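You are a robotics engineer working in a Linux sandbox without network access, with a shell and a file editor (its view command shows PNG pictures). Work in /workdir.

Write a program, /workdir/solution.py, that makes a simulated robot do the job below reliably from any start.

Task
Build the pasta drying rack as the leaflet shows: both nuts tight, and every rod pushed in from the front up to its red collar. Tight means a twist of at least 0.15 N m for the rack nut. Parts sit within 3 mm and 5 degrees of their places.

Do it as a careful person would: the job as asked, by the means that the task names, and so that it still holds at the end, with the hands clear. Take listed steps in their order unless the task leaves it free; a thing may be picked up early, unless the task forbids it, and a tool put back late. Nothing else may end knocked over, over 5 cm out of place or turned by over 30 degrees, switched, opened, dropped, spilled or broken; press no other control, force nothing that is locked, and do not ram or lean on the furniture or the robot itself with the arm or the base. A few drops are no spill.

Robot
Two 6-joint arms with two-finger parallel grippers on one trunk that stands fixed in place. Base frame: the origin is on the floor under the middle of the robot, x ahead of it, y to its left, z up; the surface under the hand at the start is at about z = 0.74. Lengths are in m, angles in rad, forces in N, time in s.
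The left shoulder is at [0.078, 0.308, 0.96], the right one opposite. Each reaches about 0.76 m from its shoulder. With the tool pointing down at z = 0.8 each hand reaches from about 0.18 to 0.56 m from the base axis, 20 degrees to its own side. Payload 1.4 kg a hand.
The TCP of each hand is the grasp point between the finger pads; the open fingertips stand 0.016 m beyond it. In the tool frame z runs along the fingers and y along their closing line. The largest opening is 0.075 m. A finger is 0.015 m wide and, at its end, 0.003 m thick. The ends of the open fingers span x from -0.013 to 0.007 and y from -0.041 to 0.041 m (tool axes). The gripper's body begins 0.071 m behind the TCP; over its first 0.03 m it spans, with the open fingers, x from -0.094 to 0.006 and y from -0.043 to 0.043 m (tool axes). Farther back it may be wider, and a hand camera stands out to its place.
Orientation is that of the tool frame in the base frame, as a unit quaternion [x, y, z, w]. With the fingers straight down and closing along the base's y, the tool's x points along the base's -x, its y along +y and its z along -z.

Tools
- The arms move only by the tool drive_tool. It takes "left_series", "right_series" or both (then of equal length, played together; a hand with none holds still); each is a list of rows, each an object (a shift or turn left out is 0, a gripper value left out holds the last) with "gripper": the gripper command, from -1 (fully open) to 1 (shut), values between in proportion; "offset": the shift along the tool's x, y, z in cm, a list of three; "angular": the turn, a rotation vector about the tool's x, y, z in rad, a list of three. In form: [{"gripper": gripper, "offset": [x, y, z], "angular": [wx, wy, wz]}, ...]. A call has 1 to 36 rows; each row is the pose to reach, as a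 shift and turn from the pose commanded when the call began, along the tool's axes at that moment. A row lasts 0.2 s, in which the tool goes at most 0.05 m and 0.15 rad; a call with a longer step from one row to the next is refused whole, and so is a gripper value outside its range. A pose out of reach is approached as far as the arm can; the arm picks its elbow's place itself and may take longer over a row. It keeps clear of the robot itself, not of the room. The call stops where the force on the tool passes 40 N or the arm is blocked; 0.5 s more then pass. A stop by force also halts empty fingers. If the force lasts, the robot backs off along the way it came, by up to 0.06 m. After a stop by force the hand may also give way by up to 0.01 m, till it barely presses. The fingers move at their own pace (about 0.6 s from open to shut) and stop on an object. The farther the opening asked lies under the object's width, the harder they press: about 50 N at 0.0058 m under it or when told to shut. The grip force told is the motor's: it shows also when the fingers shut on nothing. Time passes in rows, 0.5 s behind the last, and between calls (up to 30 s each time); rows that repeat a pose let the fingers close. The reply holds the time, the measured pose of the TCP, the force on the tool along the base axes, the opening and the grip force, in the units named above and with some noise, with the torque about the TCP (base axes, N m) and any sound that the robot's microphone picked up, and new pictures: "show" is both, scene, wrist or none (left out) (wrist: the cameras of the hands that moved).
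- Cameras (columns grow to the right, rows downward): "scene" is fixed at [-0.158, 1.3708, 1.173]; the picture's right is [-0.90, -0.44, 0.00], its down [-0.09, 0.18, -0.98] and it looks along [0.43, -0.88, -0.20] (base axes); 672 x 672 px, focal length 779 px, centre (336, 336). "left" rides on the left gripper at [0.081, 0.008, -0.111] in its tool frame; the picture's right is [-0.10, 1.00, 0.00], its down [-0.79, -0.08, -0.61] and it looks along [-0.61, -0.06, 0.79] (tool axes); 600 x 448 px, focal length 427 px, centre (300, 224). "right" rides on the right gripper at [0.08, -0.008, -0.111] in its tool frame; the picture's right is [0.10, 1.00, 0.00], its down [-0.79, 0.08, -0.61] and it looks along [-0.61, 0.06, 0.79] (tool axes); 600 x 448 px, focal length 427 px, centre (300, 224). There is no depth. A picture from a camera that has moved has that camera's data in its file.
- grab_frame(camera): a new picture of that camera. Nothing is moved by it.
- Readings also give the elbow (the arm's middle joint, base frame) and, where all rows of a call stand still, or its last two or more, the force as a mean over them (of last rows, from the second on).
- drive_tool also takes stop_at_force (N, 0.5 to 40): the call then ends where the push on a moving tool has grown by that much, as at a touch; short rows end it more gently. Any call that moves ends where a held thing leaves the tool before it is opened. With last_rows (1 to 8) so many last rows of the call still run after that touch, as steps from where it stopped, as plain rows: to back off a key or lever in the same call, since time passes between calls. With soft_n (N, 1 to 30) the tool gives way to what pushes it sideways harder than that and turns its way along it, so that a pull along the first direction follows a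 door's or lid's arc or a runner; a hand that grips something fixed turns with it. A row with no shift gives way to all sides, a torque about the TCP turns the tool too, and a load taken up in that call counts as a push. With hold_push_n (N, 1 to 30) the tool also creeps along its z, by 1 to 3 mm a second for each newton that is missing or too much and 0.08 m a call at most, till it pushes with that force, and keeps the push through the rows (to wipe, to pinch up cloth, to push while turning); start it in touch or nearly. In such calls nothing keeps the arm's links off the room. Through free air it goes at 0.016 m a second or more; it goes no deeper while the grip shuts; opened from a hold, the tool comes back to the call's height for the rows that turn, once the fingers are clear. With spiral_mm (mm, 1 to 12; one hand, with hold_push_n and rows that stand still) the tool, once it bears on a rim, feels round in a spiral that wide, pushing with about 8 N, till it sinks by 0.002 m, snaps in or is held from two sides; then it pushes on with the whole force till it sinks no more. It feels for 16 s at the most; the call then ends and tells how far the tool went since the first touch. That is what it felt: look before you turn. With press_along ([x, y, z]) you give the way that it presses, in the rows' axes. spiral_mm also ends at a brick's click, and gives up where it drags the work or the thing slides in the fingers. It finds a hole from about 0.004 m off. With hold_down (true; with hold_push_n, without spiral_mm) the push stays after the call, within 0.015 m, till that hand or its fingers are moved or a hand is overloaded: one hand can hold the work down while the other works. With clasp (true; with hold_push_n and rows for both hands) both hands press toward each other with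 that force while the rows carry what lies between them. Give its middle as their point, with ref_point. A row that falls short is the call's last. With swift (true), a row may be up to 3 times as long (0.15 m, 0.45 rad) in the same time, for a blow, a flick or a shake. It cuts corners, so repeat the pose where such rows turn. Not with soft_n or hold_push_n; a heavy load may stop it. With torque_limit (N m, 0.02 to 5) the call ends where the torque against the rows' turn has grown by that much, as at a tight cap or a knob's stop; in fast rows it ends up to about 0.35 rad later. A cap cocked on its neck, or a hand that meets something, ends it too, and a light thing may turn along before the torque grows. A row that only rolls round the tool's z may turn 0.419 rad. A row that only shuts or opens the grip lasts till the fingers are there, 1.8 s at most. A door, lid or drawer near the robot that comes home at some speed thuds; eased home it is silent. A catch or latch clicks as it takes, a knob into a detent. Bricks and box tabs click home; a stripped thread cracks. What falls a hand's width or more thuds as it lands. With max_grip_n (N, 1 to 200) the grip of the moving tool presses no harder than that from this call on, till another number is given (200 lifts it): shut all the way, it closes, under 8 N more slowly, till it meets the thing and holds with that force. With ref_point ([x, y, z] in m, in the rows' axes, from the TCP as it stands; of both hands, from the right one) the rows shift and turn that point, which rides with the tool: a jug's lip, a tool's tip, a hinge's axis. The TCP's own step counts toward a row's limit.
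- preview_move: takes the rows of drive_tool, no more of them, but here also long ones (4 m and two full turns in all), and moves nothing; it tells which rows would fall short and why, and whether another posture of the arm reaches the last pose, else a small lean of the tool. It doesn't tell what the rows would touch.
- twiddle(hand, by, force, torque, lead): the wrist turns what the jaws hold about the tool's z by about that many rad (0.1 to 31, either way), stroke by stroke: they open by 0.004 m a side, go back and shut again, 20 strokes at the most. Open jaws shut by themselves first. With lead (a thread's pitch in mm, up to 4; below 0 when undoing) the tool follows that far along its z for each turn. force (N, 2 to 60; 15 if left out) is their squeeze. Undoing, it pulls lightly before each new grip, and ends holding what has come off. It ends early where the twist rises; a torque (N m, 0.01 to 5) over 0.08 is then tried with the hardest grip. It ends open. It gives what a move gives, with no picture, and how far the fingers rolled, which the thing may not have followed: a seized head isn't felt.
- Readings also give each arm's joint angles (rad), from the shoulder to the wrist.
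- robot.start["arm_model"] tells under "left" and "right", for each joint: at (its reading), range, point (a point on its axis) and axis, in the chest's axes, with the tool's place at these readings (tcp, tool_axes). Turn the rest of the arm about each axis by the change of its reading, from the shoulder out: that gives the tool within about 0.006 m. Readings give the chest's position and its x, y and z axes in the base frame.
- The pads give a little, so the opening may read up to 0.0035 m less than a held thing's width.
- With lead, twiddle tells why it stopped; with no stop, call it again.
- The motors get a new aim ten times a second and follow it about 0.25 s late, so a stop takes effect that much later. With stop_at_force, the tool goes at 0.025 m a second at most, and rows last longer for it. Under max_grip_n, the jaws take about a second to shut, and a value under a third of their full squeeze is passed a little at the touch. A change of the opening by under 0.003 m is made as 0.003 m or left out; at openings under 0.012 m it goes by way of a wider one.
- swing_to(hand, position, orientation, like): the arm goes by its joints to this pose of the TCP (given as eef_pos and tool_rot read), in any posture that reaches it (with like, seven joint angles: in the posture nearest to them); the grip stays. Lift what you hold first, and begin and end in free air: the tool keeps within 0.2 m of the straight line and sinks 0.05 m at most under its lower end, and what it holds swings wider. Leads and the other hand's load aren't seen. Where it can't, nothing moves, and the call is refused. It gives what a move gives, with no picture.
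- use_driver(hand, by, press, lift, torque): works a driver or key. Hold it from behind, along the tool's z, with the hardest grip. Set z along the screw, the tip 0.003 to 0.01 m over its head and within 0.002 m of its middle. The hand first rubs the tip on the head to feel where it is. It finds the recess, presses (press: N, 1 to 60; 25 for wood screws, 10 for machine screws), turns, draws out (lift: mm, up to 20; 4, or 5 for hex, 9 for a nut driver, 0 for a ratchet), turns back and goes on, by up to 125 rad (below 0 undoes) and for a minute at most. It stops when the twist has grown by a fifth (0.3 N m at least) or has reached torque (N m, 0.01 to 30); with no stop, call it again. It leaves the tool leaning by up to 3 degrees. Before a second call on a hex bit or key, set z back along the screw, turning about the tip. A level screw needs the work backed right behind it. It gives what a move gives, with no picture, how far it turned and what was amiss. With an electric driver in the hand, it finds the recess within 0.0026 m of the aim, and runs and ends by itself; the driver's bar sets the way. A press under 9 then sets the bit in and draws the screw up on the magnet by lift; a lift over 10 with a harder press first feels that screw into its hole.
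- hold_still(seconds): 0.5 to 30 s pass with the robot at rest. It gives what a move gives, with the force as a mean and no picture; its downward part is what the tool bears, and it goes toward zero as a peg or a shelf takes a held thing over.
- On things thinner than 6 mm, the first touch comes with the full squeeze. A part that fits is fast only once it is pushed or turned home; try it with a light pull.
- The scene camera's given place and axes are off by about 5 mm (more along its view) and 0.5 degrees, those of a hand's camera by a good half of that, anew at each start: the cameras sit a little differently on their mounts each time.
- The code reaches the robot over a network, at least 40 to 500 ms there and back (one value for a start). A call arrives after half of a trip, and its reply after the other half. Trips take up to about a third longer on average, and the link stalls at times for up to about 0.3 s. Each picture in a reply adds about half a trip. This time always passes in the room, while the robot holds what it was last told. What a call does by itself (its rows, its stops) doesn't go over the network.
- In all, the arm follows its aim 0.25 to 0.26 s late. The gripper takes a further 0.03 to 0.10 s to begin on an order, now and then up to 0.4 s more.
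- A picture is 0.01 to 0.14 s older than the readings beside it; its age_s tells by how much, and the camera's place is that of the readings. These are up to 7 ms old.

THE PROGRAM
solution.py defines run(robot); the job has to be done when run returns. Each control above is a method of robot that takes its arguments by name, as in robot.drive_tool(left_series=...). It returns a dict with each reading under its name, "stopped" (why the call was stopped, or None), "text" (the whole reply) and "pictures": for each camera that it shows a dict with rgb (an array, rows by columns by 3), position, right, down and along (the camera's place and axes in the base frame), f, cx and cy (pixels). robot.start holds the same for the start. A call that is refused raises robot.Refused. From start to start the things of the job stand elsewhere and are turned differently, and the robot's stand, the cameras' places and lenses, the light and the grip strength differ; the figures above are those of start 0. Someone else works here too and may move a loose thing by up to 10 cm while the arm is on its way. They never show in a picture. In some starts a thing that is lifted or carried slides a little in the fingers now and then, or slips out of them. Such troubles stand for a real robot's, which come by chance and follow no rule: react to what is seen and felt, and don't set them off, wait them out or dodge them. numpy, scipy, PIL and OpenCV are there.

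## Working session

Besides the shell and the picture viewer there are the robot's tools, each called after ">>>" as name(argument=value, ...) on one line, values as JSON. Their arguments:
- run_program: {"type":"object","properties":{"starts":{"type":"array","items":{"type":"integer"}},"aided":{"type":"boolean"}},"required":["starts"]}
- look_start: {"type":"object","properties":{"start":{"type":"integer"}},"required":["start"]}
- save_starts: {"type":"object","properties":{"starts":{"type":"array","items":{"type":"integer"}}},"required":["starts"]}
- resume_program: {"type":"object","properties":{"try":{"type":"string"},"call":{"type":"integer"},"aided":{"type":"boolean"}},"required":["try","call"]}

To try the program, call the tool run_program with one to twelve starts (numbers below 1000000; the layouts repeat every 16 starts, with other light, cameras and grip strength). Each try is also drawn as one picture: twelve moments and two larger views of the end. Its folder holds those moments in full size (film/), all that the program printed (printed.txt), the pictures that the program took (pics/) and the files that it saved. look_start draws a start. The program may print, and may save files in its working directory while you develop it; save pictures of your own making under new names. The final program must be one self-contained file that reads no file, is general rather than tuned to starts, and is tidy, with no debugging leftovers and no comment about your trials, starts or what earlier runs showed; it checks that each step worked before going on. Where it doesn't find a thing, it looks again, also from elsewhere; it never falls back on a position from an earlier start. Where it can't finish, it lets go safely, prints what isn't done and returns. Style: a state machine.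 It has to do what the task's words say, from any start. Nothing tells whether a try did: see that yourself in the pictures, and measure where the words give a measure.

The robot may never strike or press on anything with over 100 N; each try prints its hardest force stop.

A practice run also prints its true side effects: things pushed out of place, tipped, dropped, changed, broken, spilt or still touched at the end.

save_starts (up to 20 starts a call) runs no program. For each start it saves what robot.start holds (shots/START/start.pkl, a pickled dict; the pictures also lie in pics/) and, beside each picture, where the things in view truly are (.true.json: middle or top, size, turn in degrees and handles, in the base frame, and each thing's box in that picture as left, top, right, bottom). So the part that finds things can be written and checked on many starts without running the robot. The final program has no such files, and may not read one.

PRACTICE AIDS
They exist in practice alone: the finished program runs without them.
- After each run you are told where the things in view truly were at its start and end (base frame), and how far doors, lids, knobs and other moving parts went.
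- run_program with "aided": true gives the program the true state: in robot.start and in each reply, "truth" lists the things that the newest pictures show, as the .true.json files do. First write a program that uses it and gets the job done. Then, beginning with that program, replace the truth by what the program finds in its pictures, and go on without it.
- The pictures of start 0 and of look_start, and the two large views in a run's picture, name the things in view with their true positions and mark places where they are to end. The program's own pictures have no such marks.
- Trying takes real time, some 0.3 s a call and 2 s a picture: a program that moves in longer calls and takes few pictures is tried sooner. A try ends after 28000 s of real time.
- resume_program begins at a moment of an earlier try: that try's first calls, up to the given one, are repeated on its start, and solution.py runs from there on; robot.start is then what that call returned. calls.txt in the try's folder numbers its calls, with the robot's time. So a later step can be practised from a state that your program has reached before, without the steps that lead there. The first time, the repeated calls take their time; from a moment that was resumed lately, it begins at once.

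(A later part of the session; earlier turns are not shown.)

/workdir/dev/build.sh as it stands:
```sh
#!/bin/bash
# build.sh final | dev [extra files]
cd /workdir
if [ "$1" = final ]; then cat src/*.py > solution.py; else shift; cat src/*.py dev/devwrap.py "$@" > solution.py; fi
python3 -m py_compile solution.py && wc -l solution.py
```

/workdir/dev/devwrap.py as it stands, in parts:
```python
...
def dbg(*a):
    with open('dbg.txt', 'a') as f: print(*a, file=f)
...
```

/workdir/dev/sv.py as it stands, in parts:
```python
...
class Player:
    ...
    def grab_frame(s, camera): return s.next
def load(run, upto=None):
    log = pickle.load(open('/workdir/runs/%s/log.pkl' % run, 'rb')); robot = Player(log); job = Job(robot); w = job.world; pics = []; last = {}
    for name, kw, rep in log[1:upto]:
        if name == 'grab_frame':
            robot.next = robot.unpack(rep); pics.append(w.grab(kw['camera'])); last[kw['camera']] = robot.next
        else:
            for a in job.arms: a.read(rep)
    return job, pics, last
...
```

```bash
cd /workdir; cat > dev/lg.sh <<'E'
#!/bin/bash
# lg.sh run_start from_call to_call : dbg lines between state markers
awk -v a=$2 -v b=$3 '/^=====/{n=$4} {if (n>=a && n<b) print}' runs/$1/dbg.txt | cut -c1-${4:-170}
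E
chmod +x dev/lg.sh; for s in 37 46 34; do echo "--- $s"; grep -E "^=====|SETBACK|real s" runs/021_start$s/dbg.txt | awk '{printf "%s %s %s | ", $2, $4, $6}' | cut -c1-900; echo; done; dev/lg.sh 021_start46 39 130 | grep -v "^  pic" | head -90
```

```text
--- 37
SURVEY 0 0.0 | SHIFT 39 72.2 | POST 57 128.0 | POST 115 208.0 | BEAM 153 332.6 | NUT 203 478.2 | TIGHTEN 262 612.9 | NUT 383 929.9 | TIGHTEN 424 1017.9 | ROD 542 1339.4 | ROD 579 1406.0 | ROD 622 1487.0 | ROD 661 1570.2 | SETBACK the did | RECOVER 702 1652.6 | SEARCH 703 1652.6 | ROD 706 1665.3 | SETBACK the did | RECOVER 749 1761.9 | SEARCH 750 1761.9 | ROD 781 1866.7 | SETBACK the is | RECOVER 781 1866.7 | SEARCH 782 1866.7 | ROD 785 1879.2 | SETBACK the is | RECOVER 785 1879.2 | ROD 786 1879.2 | SETBACK the is | RECOVER 786 1879.2 | ROD 787 1879.2 | SETBACK the is | RECOVER 787 1879.2 | ROD 788 1879.2 | SETBACK the is | s calls  | 

--- 46
SURVEY 0 0.0 | SHIFT 39 63.5 | POST 56 114.3 | SETBACK the did | RECOVER 123 200.3 | SEARCH 124 200.3 | POST 157 287.4 | SETBACK the does | RECOVER 294 444.3 | SEARCH 297 448.2 | POST 324 521.3 | POST 406 611.5 | SETBACK a is | RECOVER 406 611.5 | SEARCH 407 611.5 | POST 440 703.0 | SETBACK a is | RECOVER 440 703.0 | SEARCH 441 703.0 | POST 474 792.6 | SETBACK a is | RECOVER 474 792.6 | SEARCH 475 792.6 | POST 508 884.8 | SETBACK a is | RECOVER 508 884.8 | SEARCH 509 884.8 | POST 542 977.2 | SETBACK a is | RECOVER 542 977.2 | SEARCH 543 977.2 | POST 576 1064.5 | SETBACK a is | RECOVER 576 1064.5 | SEARCH 577 1064.5 | POST 610 1164.5 | SETBACK a is | s calls  | 

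--- 34
SURVEY 0 0.0 | SHIFT 39 62.9 | POST 39 62.9 | POST 85 152.8 | BEAM 121 229.4 | NUT 165 340.8 | TIGHTEN 201 411.0 | NUT 313 701.0 | TIGHTEN 349 761.9 | ROD 468 1056.0 | SETBACK the did | RECOVER 512 1132.4 | SEARCH 513 1132.4 | ROD 516 1145.0 | SETBACK the did | RECOVER 558 1208.2 | SEARCH 559 1208.2 | ROD 588 1305.9 | SETBACK the catches | RECOVER 619 1362.1 | SEARCH 622 1366.4 | ROD 633 1418.9 | SETBACK the catches | RECOVER 653 1454.0 | ROD 656 1457.3 | SETBACK the catches | RECOVER 674 1489.4 | ROD 677 1492.9 | SETBACK the did | RECOVER 705 1529.8 | SEARCH 706 1529.8 | ROD 733 1614.6 | SETBACK the is | s calls  | 

===== SHIFT call 39 t 63.5
strain 7.3
shift [-0.0239 -0.9997  0.    ] left [514.5 402.7 765.8] [513.8 370.7 765.8]
   feed left 31.6 force 0.0 [0.7 0.4 2.6]
   feed left 24.9 force 0.0 [1.  0.8 0.4]
   feed left 21.4 force 0.0 [ 8.7  3.6 -1.7]
   feed left 21.2 force 0.0 [ 4.8  2.9 -0.1]
   feed left 20.1 force 2.5 [-1.5  4.6  0.7]
   feed left 18.7 force 5.0 [ 2.5  7.4 -0.5]
   feed left 9.7 force 7.5 [ 5.7  6.6 -5.1]
   feed left 1.1 force 7.5 [4.4 8.  0. ]
   feed left 0.9 force 7.5 [1.7 8.3 0.4]
   feed left -10.1 force 10.0 [-0.3  7.9 -3.6]
watch left off 0.0 rise 50 0
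shifted by [  0.6 -29.7   0.   -0.    0.   -7. ] strain 0.0
===== POST call 56 t 114.3
pick post left cost 0.62 [  0.   0. 165.] 47.0
confirm post 46 46
confirm post 34 34
grasp post left width 25.4 miss [-1.2 -0.1 -0.1]
      held post est-true [-11.    1.1 -36.8] true [0.658, 0.159, 0.939] -96.0 4 inhand [121.8  -0.1 111.6] [-0.07  0.39  0.13]
re-anchor [   8.7  -10.    26.6 -111.   -35.3   15.4]
      held post est-true [-33.5   0.5  -0.3] true [0.518, 0.333, 0.9] -91.0 27 inhand [121.8  -0.2 111.6] [-0.18  0.43  0.22]
      held post est-true [-35.2  -0.5  -4.4] true [0.52, 0.334, 0.904] -91.0 27 inhand [121.7  -0.3 111.7] [-0.17  0.4   0.23]
doubts [2.3]
watch right off -5.15 rise 10 0
      held post est-true [-34.1   0.8  -0.6] true [0.521, 0.334, 0.904] -91.0 27 inhand [121.8  -0.3 111.6] [-0.15  0.44  0.23]
      held post est-true [-33.9  -0.3  -0.7] true [0.521, 0.335, 0.904] -91.0 27 inhand [121.7  -0.3 111.7] [-0.14  0.43  0.24]
doubts [1.8]
watch right off 51.45 rise 10 0
      held post est-true [-33.7  -0.3  -0.7] true [0.521, 0.335, 0.904] -91.0 27 inhand [121.7  -0.3 111.7] [-0.12  0.44  0.25]
      held post est-true [-33.6  -0.4  -0.8] true [0.521, 0.335, 0.904] -91.0 27 inhand [121.7  -0.3 111.8] [-0.12  0.44  0.24]
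doubts [1.8]
watch right off -48.42 rise 10 0
      held post est-true [-33.3  -0.3  -0.6] true [0.521, 0.335, 0.904] -91.0 27 inhand [121.7  -0.3 111.8] [-0.13  0.46  0.25]
      held post est-true [-33.3  -0.3  -0.6] true [0.521, 0.335, 0.904] -91.0 27 inhand [121.7  -0.3 111.8] [-0.12  0.47  0.26]
      held post est-true [-32.8  -0.5  -0.9] true [0.516, 0.324, 0.888] -92.0 26 inhand [121.8  -0.3 111.8] [-0.1   0.47  0.29]
line up post 30.5
      held post est-true [-32.7  -0.5  -3. ] true [0.533, 0.328, 0.897] -92.0 30 inhand [121.8  -0.3 111.8] [-0.07  0.47  0.34]
line up post 8.2
      held post est-true [-33.1   0.1  -3.3] true [0.54, 0.324, 0.901] -92.0 31 inhand [121.8  -0.3 111.8] [-0.07  0.46  0.34]
line up post 4.1
      held post est-true [-33.3  -0.2  -3.2] true [0.539, 0.326, 0.9] -92.0 31 inhand [121.8  -0.3 111.8] [-0.09  0.47  0.32]
line up post 3.9
   feed left 24.8 force 0.0 [ 0.6  1.  -1.8]
   feed left 15.4 force 0.0 [ 0.4 -1.  -0.5]
   feed left 7.1 force 0.0 [ 1.4 -1.1  2.8]
   feed left 0.5 force 0.0 [ 0.5 -0.5  0.9]
   feed left 0.4 force 0.0 [ 0.4 -0.9  1.5]
released post [ 11. 169.] [ 0.  -0.   0.3] [0.01 0.1  0.  ]
!!!!! SETBACK POST the post did not stay in its place call 123
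===== RECOVER call 123 t 200.3
===== SEARCH call 124 t 200.3
watch left off -12.5 rise 50 0.05
watch right off 37.5 rise 35 0.05
watch left off 12.5 rise 65 0
watch left off 0.0 rise 65 0
watch left off 0.0 rise 50 0
watch right off 0.0 rise 65 0
watch left off -25.0 rise 50 0
watch left off -50.0 rise 50 0
watch left off 0.0 rise 65 0
watch right off 0.0 rise 50 0
watch right off -12.5 rise 65 0
watch left off -25.0 rise 65 0
watch right off 0.0 rise 50 0
watch right off 0.0 rise 65 0
watch left off 0.0 rise 50 0
watch left off 12.5 rise 65 0
```

```bash
cd /workdir; cat dev/mont.py; dev/lg.sh 021_start46 56 60 | head -18; sed -n 57,72p runs/021_start46/calls.txt | cut -c1-150
```

```text
import sys,numpy as np
from PIL import Image,ImageDraw
def mont(ims,out,cols=2,rot=False,scale=1,labels=None):
    ims=[Image.open(i).convert('RGB') if isinstance(i,str) else Image.fromarray(i) for i in ims]
    if rot: ims=[i.rotate(180) for i in ims]
    if scale!=1: ims=[i.resize((int(i.width*scale),int(i.height*scale)),Image.LANCZOS) for i in ims]
    w=max(i.width for i in ims);h=max(i.height for i in ims); rows=(len(ims)+cols-1)//cols
    M=Image.new('RGB',(w*cols,h*rows))
    for k,i in enumerate(ims):
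        M.paste(i,((k%cols)*w,(k//cols)*h))
        if labels: ImageDraw.Draw(M).text(((k%cols)*w+3,(k//cols)*h+3),str(labels[k]),fill=(255,255,0))
    M.save(out)
if __name__=='__main__':
    a=sys.argv[1:]; mont(a[3:],a[0],int(a[1]),False,float(a[2]),[f.split('/')[-1] for f in a[3:]])
===== POST call 56 t 114.3
pick post left cost 0.62 [  0.   0. 165.] 47.0
  pic 4 c58 left jump [-0.2  0.3  0.7] [-0.   -0.07  0.03] 0.1s post:46/46
confirm post 46 46
  pic 5 c60 left jump [-0.1 -0.   0. ] [-0.    0.01  0.  ] 0.1s post:34/34
confirm post 34 34
grasp post left width 25.4 miss [-1.2 -0.1 -0.1]
  pic 6 c67 left jump [ 0. -0. -0.] [ 0. -0. -0.] 0.3s post:24/24
      held post est-true [-11.    1.1 -36.8] true [0.658, 0.159, 0.939] -96.0 4 inhand [121.8  -0.1 111.6] [-0.07  0.39  0.13]
re-anchor [   8.7  -10.    26.6 -111.   -35.3   15.4]
  pic 7 c70 left jump [ 0. -0.  0.] [-0.   -0.01 -0.  ] 0.5s rest:24/24 post:4/23
      held post est-true [-33.5   0.5  -0.3] true [0.518, 0.333, 0.9] -91.0 27 inhand [121.8  -0.2 111.6] [-0.18  0.43  0.22]
  pic 8 c71 scene jump [-0.1  0.2  0.1] [ 0. -0. -0.] 0.2s base:66/68 beam:132/132 rest:45/57 post:19/22,8/89 nut:28/28,28/28 rod:43/95,53/95,39/95,52/93,51/95,69/97,86/9
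      held post est-true [-35.2  -0.5  -4.4] true [0.52, 0.334, 0.904] -91.0 27 inhand [121.7  -0.3 111.7] [-0.17  0.4   0.23]
doubts [2.3]
watch right off -5.15 rise 10 0
  pic 9 c73 right jump [ 0.7 -0.4 -2.7] [-0.22  0.22 -0.06] 1.3s base:27/34 beam:1/8 post:1/64 nut:22/27 rod:53/87,20/42,37/40,32/40
      held post est-true [-34.1   0.8  -0.6] true [0.521, 0.334, 0.904] -91.0 27 inhand [121.8  -0.3 111.6] [-0.15  0.44  0.23]
57 118.5 s drive_tool
58 118.5 s grab_frame
59 120.2 s drive_tool
60 120.2 s grab_frame
61 122.1 s drive_tool
62 123.1 s drive_tool
63 124.1 s drive_tool
64 125.1 s drive_tool
65 126.6 s drive_tool
66 129.3 s drive_tool
67 129.3 s grab_frame
68 133.9 s drive_tool
69 135.3 s drive_tool
70 135.4 s grab_frame
71 136.2 s grab_frame
72 145.6 s drive_tool
```

```bash
cd /workdir; python3 dev/mont.py /tmp/m.png 3 0.7 runs/021_start46/fit/00{5,6,7,8,9}.jpg runs/021_start46/fit/013.jpg; cat > dev/lp.py <<'E'
import pickle, sys, numpy as np
np.set_printoptions(precision=3, suppress=True, linewidth=170)
L = pickle.load(open('/workdir/runs/%s/log.pkl' % sys.argv[1], 'rb')); side = sys.argv[4]
for i in range(int(sys.argv[2]), int(sys.argv[3]) + 1):
    n, kw, r = L[i]
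    if n == 'grab_frame':
        print(i, 'pic', kw['camera'], [(t['centre'], t['yaw'], t['tilt']) for t in r.get('truth', []) if len(sys.argv) > 5 and sys.argv[5] in t['name']])
    else: print(i, [k[0] + str(len(v)) for k, v in kw.items() if 'series' in k], r[side + '_eef_pos'], 'F', r[side + '_ft_force'], 'T', r[side + '_ft_torque'], 'w', r[side + '_grip_width'], np.array(r[side + '_joint angles'])[[0,1,3,4,5,6]], r['stopped'] or '')
E
python3 dev/lp.py 021_start46 60 71 left post
```

```text
60 pic left [([0.649, 0.161, 0.87], -96.0, 0), ([0.631, -0.018, 0.87], -96.0, 0), ([0.64, 0.071, 0.753], -96.0, 0)]
61 ['l6'] [0.6534, 0.1614, 0.9167] F [-10.2, 1.8, -1.5] T [0.02, 0.03, 0.05] w 0.0603 [0.265 0.941 0.829 0.656 1.733 0.115] 
62 ['l2'] [0.6597, 0.1607, 0.9191] F [1.9, -1.6, 0.9] T [0.05, 0.09, -0.04] w 0.0603 [0.264 0.958 0.799 0.651 1.735 0.117] 
63 ['l2'] [0.6584, 0.1589, 0.9189] F [6.1, -1.4, 1.6] T [-0.02, -0.01, 0.0] w 0.0603 [0.267 0.951 0.813 0.644 1.735 0.117] 
64 ['l2'] [0.6582, 0.159, 0.9181] F [4.4, -1.4, 2.3] T [-0.01, 0.02, -0.02] w 0.0603 [0.267 0.951 0.815 0.644 1.735 0.117] 
65 ['l3'] [0.6583, 0.1585, 0.9181] F [1.2, -0.4, 0.6] T [-0.07, 0.02, 0.03] w 0.0254 [0.269 0.953 0.812 0.646 1.737 0.117] 
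66 ['l10'] [0.6553, 0.1612, 0.9484] F [11.0, -3.3, -0.1] T [0.03, 0.17, 0.02] w 0.0254 [0.265 1.087 0.407 0.962 1.737 0.115] 
67 pic left [([0.658, 0.159, 0.939], -96.0, 4), ([0.631, -0.018, 0.87], -96.0, 0), ([0.64, 0.071, 0.753], -96.0, 0)]
68 ['l16'] [0.53, 0.3108, 0.9597] F [1.0, -1.4, -4.9] T [-0.17, -0.47, 0.01] w 0.0253 [-0.037  0.229  1.829  0.262  1.525 -0.033] 
69 ['l4'] [0.4965, 0.3315, 0.9433] F [-6.1, -1.3, -3.9] T [-0.05, 0.07, 0.04] w 0.0253 [-0.058  0.23   1.806  0.449  1.593 -0.065] 
70 pic left [([0.518, 0.333, 0.9], -91.0, 27), ([0.631, -0.018, 0.87], -96.0, 0)]
71 pic scene [([0.52, 0.334, 0.904], -91.0, 27), ([0.631, -0.018, 0.87], -96.0, 0)]
```

View /tmp/m.png

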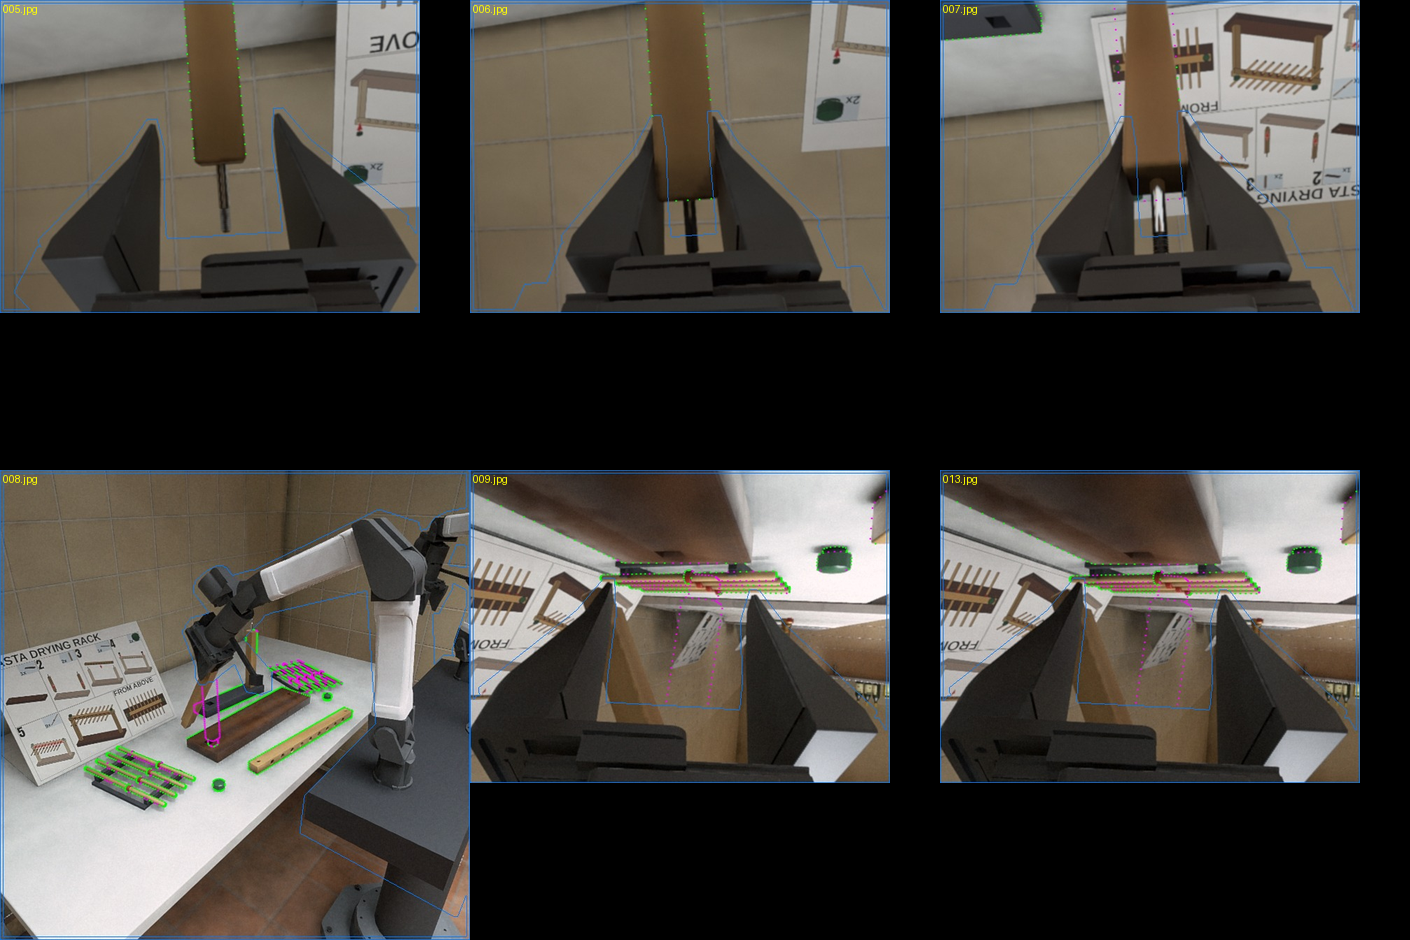

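```bash
cd /workdir; python3 - <<'E'
import pickle, numpy as np
np.set_printoptions(precision=3, suppress=True, linewidth=170)
L = pickle.load(open('runs/021_start46/log.pkl','rb'))
for i in (60,67,70):
    p=L[i][2]['pictures']['left']; print(i,{k:(np.round(v,4) if k!='rgb' else 0) for k,v in p.items() if k in('position','along','age_s')}, L[i][2]['text'][:100].replace('\n',' '))
for r in L[66][1]['left_series']: print(np.array(r['offset']), np.array(r['angular']))
print(L[66][2]['text'][:300])
print(L[0][2]['arm_model']['left']['range'])
E
cat > dev/x12.py <<'E'
def dev_main(robot):
    for k in range(5):
        r = robot.hold_still(seconds=0.5); p = robot.grab_frame(camera='left')
        dbg(r['clock'], r['left_eef_pos'], r['left_joint angles'], r['left_ft_force'], [(t['centre'], t['tilt']) for t in p['truth'] if t['name'] == 'rack post'])
E
dev/build.sh dev dev/hooks.py dev/xl.py dev/x12.py
```

```text
60 {'position': array([0.504, 0.177, 0.964]), 'along': array([ 0.977, -0.118, -0.177]), 'age_s': np.float64(0.034)} taken
67 {'position': array([0.525, 0.175, 0.984]), 'along': array([ 0.971, -0.117, -0.209]), 'age_s': np.float64(0.043)} taken
70 {'position': array([0.367, 0.333, 0.984]), 'along': array([ 0.966, -0.026, -0.256]), 'age_s': np.float64(0.043)} taken
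[-1.196 -0.009 -0.578] [ 0.003 -0.028 -0.005]
[-1.781  0.088 -1.231] [ 0.003 -0.028 -0.006]
[-2.334  0.172 -1.835] [ 0.002 -0.027 -0.006]
[-2.821  0.245 -2.381] [ 0.002 -0.027 -0.006]
[-3.234  0.305 -2.845] [ 0.002 -0.027 -0.007]
[-3.556  0.342 -3.163] [ 0.002 -0.027 -0.007]
[-3.846  0.383 -3.495] [ 0.002 -0.027 -0.007]
[-4.078  0.425 -3.805] [ 0.002 -0.027 -0.007]
[-4.183  0.448 -3.964] [ 0.002 -0.027 -0.007]
[-4.183  0.448 -3.964] [ 0.002 -0.027 -0.007]
clock: 129.3
left_eef_pos: [0.6553, 0.1612, 0.9484]
left_tool_rot: [0.042, 0.938, 0.013, 0.343]
left_ft_force: [11.0, -3.3, -0.1]
left_ft_torque: [0.03, 0.17, 0.02]
left_grip_width: 0.0254
left_finger_force: 58.8
left_joint angles: [0.265, 1.087, 0.0, 0.407, 0.962, 1.737, 0.115]
left_elbow: [0.3049,
[[-2.58309, 3.01942], [-1.53589, 2.05949], [0.0, 0.0], [0.03491, 3.05433], [-1.53589, 1.53589], [0.03491, 3.10669], [-2.05949, 2.05949]]
2268 solution.py
```

>>> resume_program(try="runs/021_start46", call=66, aided=true)

```text
start 46: the program ran to its end; ended at 135 s after 10 calls; force stops 0; side effects: rack post0 is still touched; picture: runs/022_start46/film.png
truly, at the start (base frame, m): rack base middle [0.498, 0.167, 0.754], turned -91.0 degrees; rack post middle [0.649, 0.161, 0.87], turned -96.0 degrees; rack post middle [0.631, -0.018, 0.87], turned -96.0 degrees; rack beam middle [0.337, 0.121, 0.752], turned -97.0 degrees; drying rod middle [0.541, 0.564, 0.759], turned -82.0 degrees; drying rod middle [0.545, 0.53, 0.759], turned -82.0 degrees; drying rod middle [0.55, 0.497, 0.759], turned -82.0 degrees; drying rod middle [0.554, 0.464, 0.759], turned -82.0 degrees; drying rod middle [0.574, -0.164, 0.759], turned -111.0 degrees; drying rod middle [0.562, -0.195, 0.759], turned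 -111.0 degrees; drying rod middle [0.55, -0.226, 0.759], turned -111.0 degrees; drying rod middle [0.538, -0.256, 0.759], turned -111.0 degrees; drying rod middle [0.526, -0.288, 0.759], turned -111.0 degrees; rack nut middle [0.386, 0.42, 0.75], turned -89.0 degrees; rack nut middle [0.41, -0.14, 0.75], turned -98.0 degrees; rod cradle middle [0.55, -0.226, 0.75], turned -111.0 degrees
truly, at the end (base frame, m): rack base middle [0.499, 0.136, 0.754], turned -92.0 degrees; rack post middle [0.633, 0.165, 0.894], turned -96.0 degrees; rack post middle [0.631, -0.018, 0.87], turned -96.0 degrees; rack beam middle [0.337, 0.121, 0.752], turned -97.0 degrees; drying rod middle [0.541, 0.564, 0.759], turned -82.0 degrees; drying rod middle [0.545, 0.53, 0.759], turned -82.0 degrees; drying rod middle [0.55, 0.497, 0.759], turned -82.0 degrees; drying rod middle [0.554, 0.464, 0.759], turned -82.0 degrees; drying rod middle [0.574, -0.164, 0.759], turned -111.0 degrees; drying rod middle [0.562, -0.195, 0.759], turned -111.0 degrees; drying rod middle [0.55, -0.226, 0.759], turned -111.0 degrees; drying rod middle [0.538, -0.256, 0.759], turned -111.0 degrees; drying rod middle [0.526, -0.288, 0.759], turned -111.0 degrees; rack nut middle [0.386, 0.42, 0.75], turned -89.0 degrees; rack nut middle [0.41, -0.14, 0.75], turned -98.0 degrees; post rest middle [0.64, 0.071, 0.753], turned -96.0 degrees
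```

```bash
cd /workdir; cat runs/022_start46/dbg.txt | cut -c1-220
```

```text
130.3 [0.6572, 0.1611, 0.9513] [0.265, 1.086, 0.0, 0.405, 0.955, 1.737, 0.115] [10.5, -2.8, 0.6] [([0.636, 0.165, 0.899], 2), ([0.631, -0.018, 0.87], 0)]
131.5 [0.6561, 0.1612, 0.9487] [0.265, 1.086, 0.0, 0.414, 0.953, 1.737, 0.115] [10.5, -3.7, 0.0] [([0.634, 0.165, 0.894], 3), ([0.631, -0.018, 0.87], 0)]
132.7 [0.6561, 0.1612, 0.9487] [0.265, 1.086, 0.0, 0.414, 0.953, 1.737, 0.115] [10.2, -2.6, -0.3] [([0.633, 0.165, 0.894], 3), ([0.631, -0.018, 0.87], 0)]
133.9 [0.6561, 0.1613, 0.9488] [0.265, 1.084, 0.0, 0.414, 0.953, 1.737, 0.115] [10.9, -3.5, 0.4] [([0.633, 0.165, 0.894], 3), ([0.631, -0.018, 0.87], 0)]
135.0 [0.6561, 0.1613, 0.9488] [0.265, 1.084, 0.0, 0.415, 0.953, 1.737, 0.115] [10.4, -2.6, 0.4] [([0.633, 0.165, 0.894], 3), ([0.631, -0.018, 0.87], 0)]
real s 4 calls 10
```

```bash
cd /workdir; dev/lg.sh 021_start34 468 513 200 | sed -e 's/base:[0-9/]* //' -e 's/nut:[0-9/,]* //' -e 's/rest:[0-9/]* //' | cut -c1-160
```

```text
===== ROD call 468 t 1056.0
pick rod right cost 0.22 [-42.   0.   5.] 30.0
  pic 76 c470 right jump [-0.3  0.5 -0. ] [ 0.12  0.07 -0.04] 0.4s rod:43/47,61/73,66/68,58/59,58/65
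confirm rod 61 73
  pic 77 c472 right jump [-0.1  0.  -0.2] [ 0.04  0.03 -0.01] 0.3s rod:37/40,76/82,54/61,54/57,49/54
confirm rod 76 82
grasp rod right width 8.7 miss [-2.5 -0.3  0.6]
  pic 78 c479 right jump [-1.8  2.7 -1. ] [ 0.18  0.26 -0.68] 1.3s rod:49/52,33/35,65/69,67/70,38/51
      held rod est-true [-2.9 -0.9  0.3] true [0.51, -0.374, 0.803] -86.0 90 inhand [-31.1   0.3  25. ] [-0.51 -0.09  0.21]
rod -0.152 right roll 0.0
  pic 79 c482 right jump [-0.1  0.4 -0.3] [0.09 0.08 0.07] 0.5s beam:70/73 post:31/38 rod:70/80,25/35,64/84,69/83,63/87
      held rod est-true [-2.1 -0.7  0.2] true [0.298, -0.106, 0.972] -91.0 91 inhand [-31.1   0.3  25. ] [-0.48 -0.04  0.26]
  pic 80 c483 scene jump [ 0.  -0.1 -0. ] [ 0. -0. -0.] 0.3s beam:73/116 post:63/80,65/86 rod:34/42,96/99,13/18,33/46,91/97,94/97,41/44,82/99,50/78
      held rod est-true [-1.7 -0.7  0.1] true [0.298, -0.106, 0.972] -91.0 91 inhand [-31.4   0.3  25.3] [-0.49  0.04  0.24]
doubts [1.6]
watch left off -22.35 rise 22 0.11
  pic 81 c485 left jump [-0.1  0.2  0.2] [ 0.07 -0.04 -0.01] 0.3s beam:37/61 post:6/7 rod:39/41,43/43,37/40,38/41,36/40
      held rod est-true [-1.7 -0.7 -0.3] true [0.298, -0.106, 0.971] -91.0 91 inhand [-31.4   0.4  25.8] [-0.52  0.18  0.2 ]
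doubts [1.1]
watch left off -85.79 rise 22 0.11
  pic 82 c487 left jump [-0.1  0.   0.1] [ 0.02 -0.02 -0.03] 0.2s beam:35/59 post:0/2 rod:40/44,42/42,39/43,39/43,35/42
      held rod est-true [-1.8 -0.8 -0.5] true [0.298, -0.106, 0.971] -91.0 91 inhand [-31.5   0.4  25.9] [-0.51  0.17  0.2 ]
  pic 83 c495 left jump [-0.   0.   0.1] [ 0.01 -0.02 -0.02] 0.2s beam:33/59 post:0/2 rod:41/45,40/44,39/43,40/43,35/42
      held rod est-true [-1.5 -0.7 -0.2] true [0.305, -0.106, 0.971] -91.0 90 inhand [-31.4   0.4  25.9] [-0.51  0.15  0.2 ]
line up rod 0.9
  pic 84 c497 left jump [-0.   0.   0.1] [ 0.   -0.02 -0.01] 0.7s beam:32/54 post:6/6 rod:40/42,38/43,38/40,39/41,36/41
      held rod est-true [-0.6 -1.4 -0.8] true [0.312, -0.106, 0.968] -91.0 91 inhand [-31.3   0.5  26. ] [-0.52  0.14  0.19]
stage 126.0 sway 3.3 [-131.3   -0.3   -3.4]
  pic 85 c499 left jump [-0.   0.   0.1] [-0.   -0.01 -0.01] 1.5s beam:1/54 post:0/5 rod:21/42,34/38,21/41,20/41,19/41
      held rod est-true [ 1.1 -1.6  5.4] true [0.341, -0.107, 0.967] -91.0 92 inhand [-31.3   0.5  26. ] [-0.51  0.11  0.2 ]
stage 95.0 sway 2.6 [-102.5   -1.    -4. ]
  pic 86 c501 left jump [0.  0.  0.2] [-0.01 -0.04 -0.02] 1.4s beam:27/56 post:4/5 rod:40/43,12/51,36/41,38/42,36/42
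      held rod est-true [-0.7 -2.3  1.8] true [0.383, -0.108, 0.958] -91.0 96 inhand [-31.4   0.5  25.9] [-0.51  0.13  0.21]
stage 50.0 sway 2.0 [-60.4  -1.9 -10.9]
  pic 87 c503 left jump [ 0.  -0.   0.2] [-0.02 -0.04 -0.02] 1.5s beam:26/57 post:5/6 rod:39/42,22/68,37/41,37/41,34/41
      held rod est-true [-1.2 -2.5  1.9] true [0.422, -0.109, 0.955] -91.0 96 inhand [-31.3   0.4  25.9] [-0.52  0.15  0.2 ]
stage 8.0 sway 2.9 [-21.8  -2.4 -13.8]
home [ 2.5  0.6 -4. ]
  pic 88 c510 left jump [-0.  -0.   0.1] [-0.02 -0.03 -0.03] 1.2s beam:3/51 post:0/2 rod:34/45,25/86,32/43,33/43,33/43
  pic 89 c511 right jump [-0.2  0.2 -0. ] [0.03 0.05 0.06] 1.4s beam:1/80 post:0/17 rod:29/30,0/68,30/31,31/31,32/32
  pic 90 c512 scene jump [ 0. -0.  0.] [ 0.  0. -0.] 0.4s beam:26/109 post:1/79,62/86 rod:32/42,95/99,1/87,25/45,91/97,96/97,35/44,82/99,41/78
released rod [ 26. 241.] [-0.6  0.  -0.1] [-0.    0.04 -0.01]
!!!!! SETBACK ROD the rod did not stay in its place call 512
===== RECOVER call 512 t 1132.4
  pic 91 c513 scene jump [ 0. -0.  0.] [ 0.  0. -0.] 0.4s beam:26/116 post:1/80,56/86 rod:32/42,96/99,25/45,91/97,95/97,35/43,83/99,41/78
recovered base [-1.3 -7.7 -0. ] [-0.    0.    2.25] 0.32 0.717391304347826
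```

```bash
cd /workdir; python3 dev/mont.py /tmp/m.png 3 0.8 runs/021_start34/fit/0{79,81,83,84,85,86}.jpg; python3 dev/lp.py 021_start34 483 503 right beam | cut -c1-150
```

```text
483 pic scene [([0.447, 0.044, 0.97], -91.0, 180)]
484 ['l21'] [0.2501, -0.0864, 0.9896] F [0.7, -0.9, 1.3] T [-0.04, 0.09, 0.01] w 0.0087 [ 0.97  -0.213  2.011  0.953  1.995  0.927] 
485 pic left [([0.447, 0.044, 0.97], -91.0, 180)]
486 ['l2'] [0.25, -0.0865, 0.9894] F [0.1, -0.8, 1.2] T [-0.04, 0.06, 0.05] w 0.0087 [ 0.97  -0.213  2.011  0.953  1.995  0.927] 
487 pic left [([0.447, 0.044, 0.97], -91.0, 180)]
488 ['r4'] [0.2573, -0.0878, 0.987] F [-1.6, 0.3, 0.3] T [0.01, 0.08, -0.01] w 0.0087 [ 0.949 -0.204  2.016  0.93   1.997  0.913] 
489 ['r2'] [0.259, -0.0888, 0.9878] F [-1.4, 1.4, -1.4] T [-0.01, 0.04, 0.06] w 0.0087 [ 0.946 -0.204  2.014  0.93   2.002  0.918] 
490 ['r2'] [0.2597, -0.0885, 0.9886] F [-1.3, 0.9, -1.8] T [-0.07, 0.02, 0.01] w 0.0087 [ 0.942 -0.208  2.014  0.927  1.998  0.913] 
491 ['r2'] [0.2585, -0.0871, 0.9891] F [2.0, 1.2, -2.1] T [-0.05, 0.01, 0.02] w 0.0087 [ 0.948 -0.208  2.012  0.927  1.998  0.918] 
492 ['r2'] [0.2584, -0.0866, 0.9904] F [0.7, -0.8, -2.5] T [0.08, -0.05, 0.02] w 0.0087 [ 0.949 -0.208  2.009  0.929  1.997  0.916] 
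493 ['r2'] [0.2574, -0.0864, 0.9895] F [-0.3, 0.3, 2.1] T [0.04, 0.02, -0.01] w 0.0087 [ 0.953 -0.208  2.011  0.93   1.998  0.916] 
494 ['r2'] [0.2583, -0.0872, 0.9895] F [0.1, 0.3, -0.2] T [0.03, 0.07, -0.02] w 0.0087 [ 0.949 -0.208  2.011  0.93   1.998  0.913] 
495 pic left [([0.447, 0.044, 0.97], -91.0, 180)]
496 ['r4'] [0.2675, -0.0888, 0.9866] F [-5.9, -2.2, -2.5] T [0.02, -0.07, -0.12] w 0.0087 [ 0.911 -0.182  1.998  0.915  1.976  0.876] 
497 pic left [([0.45, 0.044, 0.97], -91.0, 179)]
498 ['r7'] [0.2978, -0.0916, 0.9864] F [-6.0, -2.7, -1.8] T [-0.05, -0.06, -0.08] w 0.0087 [ 0.817 -0.119  1.948  0.873  1.936  0.777] 
499 pic left [([0.48, 0.043, 0.974], -91.0, 172)]
500 ['r9'] [0.3415, -0.0947, 0.9798] F [-4.1, -2.3, -4.2] T [0.04, 0.12, -0.06] w 0.0087 [0.707 0.007 1.854 0.829 1.892 0.67 ] 
501 pic left [([0.449, 0.044, 0.97], -91.0, 179)]
502 ['r9'] [0.3812, -0.0975, 0.9771] F [-5.0, -2.5, -4.9] T [0.05, 0.11, -0.04] w 0.0087 [0.623 0.12  1.744 0.81  1.855 0.586] 
503 pic left [([0.45, 0.044, 0.97], -91.0, 179)]
```

View /tmp/m.png

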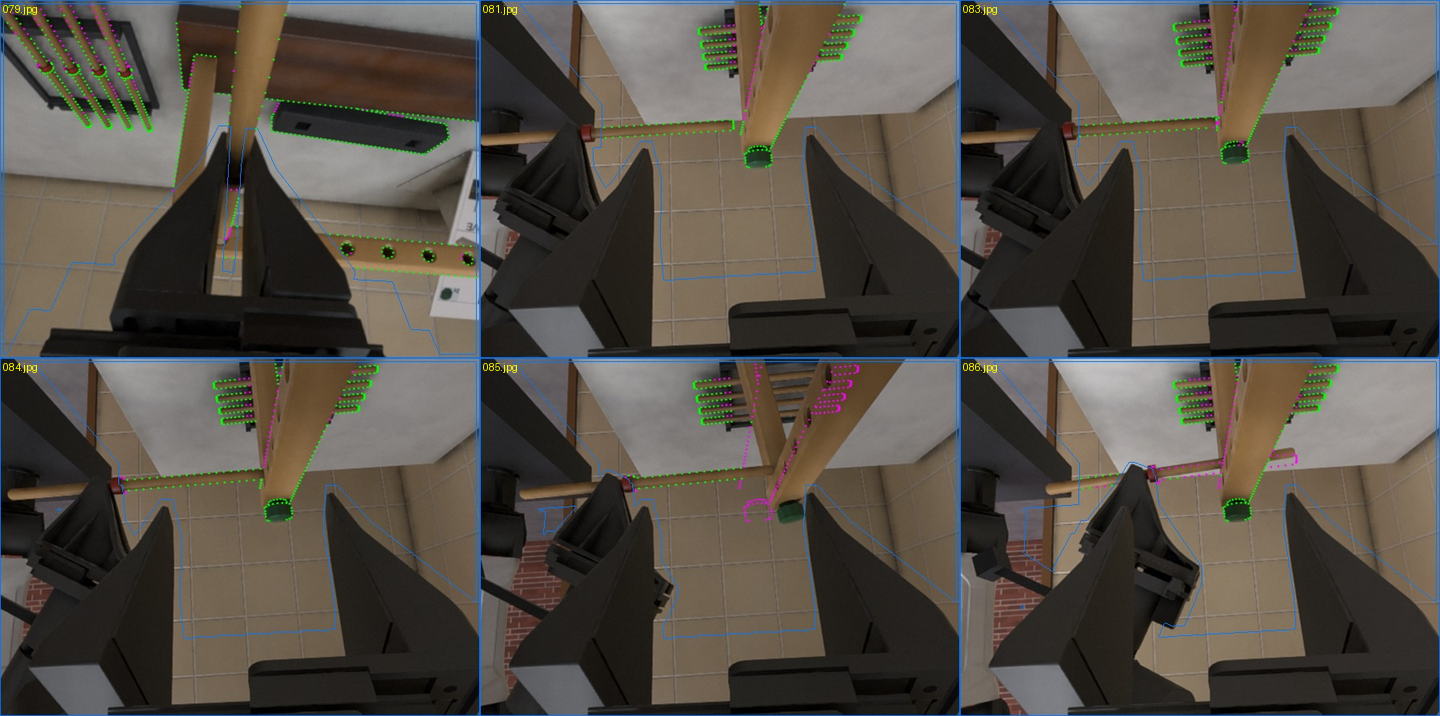

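```bash
cd /workdir; wc -l src/*; ls dev runs | head -120
```

```text
   151 src/10_base.py
   236 src/20_vision.py
   301 src/30_arm.py
   294 src/40_world.py
   152 src/50_space.py
   499 src/60_skills.py
   487 src/70_job.py
  2120 total
dev:
an1.py
an2.py
an3.py
an4.py
an5.py
an6.py
an7.py
an8.py
an9.py
build.sh
c0.pkl
c3.pkl
cal1.py
cal2.py
cal3.py
cal4.py
devwrap.py
dist.py
e1.py
e2.py
ed.py
fing1.py
fing2.py
fing3.py
hooks.py
ik1.py
ik2.py
kin.py
lg.sh
lp.py
mont.py
o3.txt
off.py
ov.py
pl1.py
pl2.py
pl3.py
pl4.py
pl5.py
rect.py
rep.py
src_ctx3
src_ctx4
sv.py
tri.py
vis.py
x1.py
x10.py
x11.py
x12.py
x2.py
x3.py
x4.py
x5.py
x6.py
x7.py
x8.py
x9.py
xl.py
xlib.py

runs:
002_start1
003_start0
004_start0
004_start3
005_start0
005_start15
006_start0
007_start0
007_start7
007_start9
008_start0
009_start0
010_start0
010_start14
010_start7
011_start0
011_start14
011_start17
011_start19
011_start21
011_start24
011_start28
011_start31
012_start0
012_start14
012_start3
012_start5
013_start0
014_start0
015_start0
016_start0
017_start14
018_start5
019_start0
021_start34
021_start37
021_start46
022_start46
```

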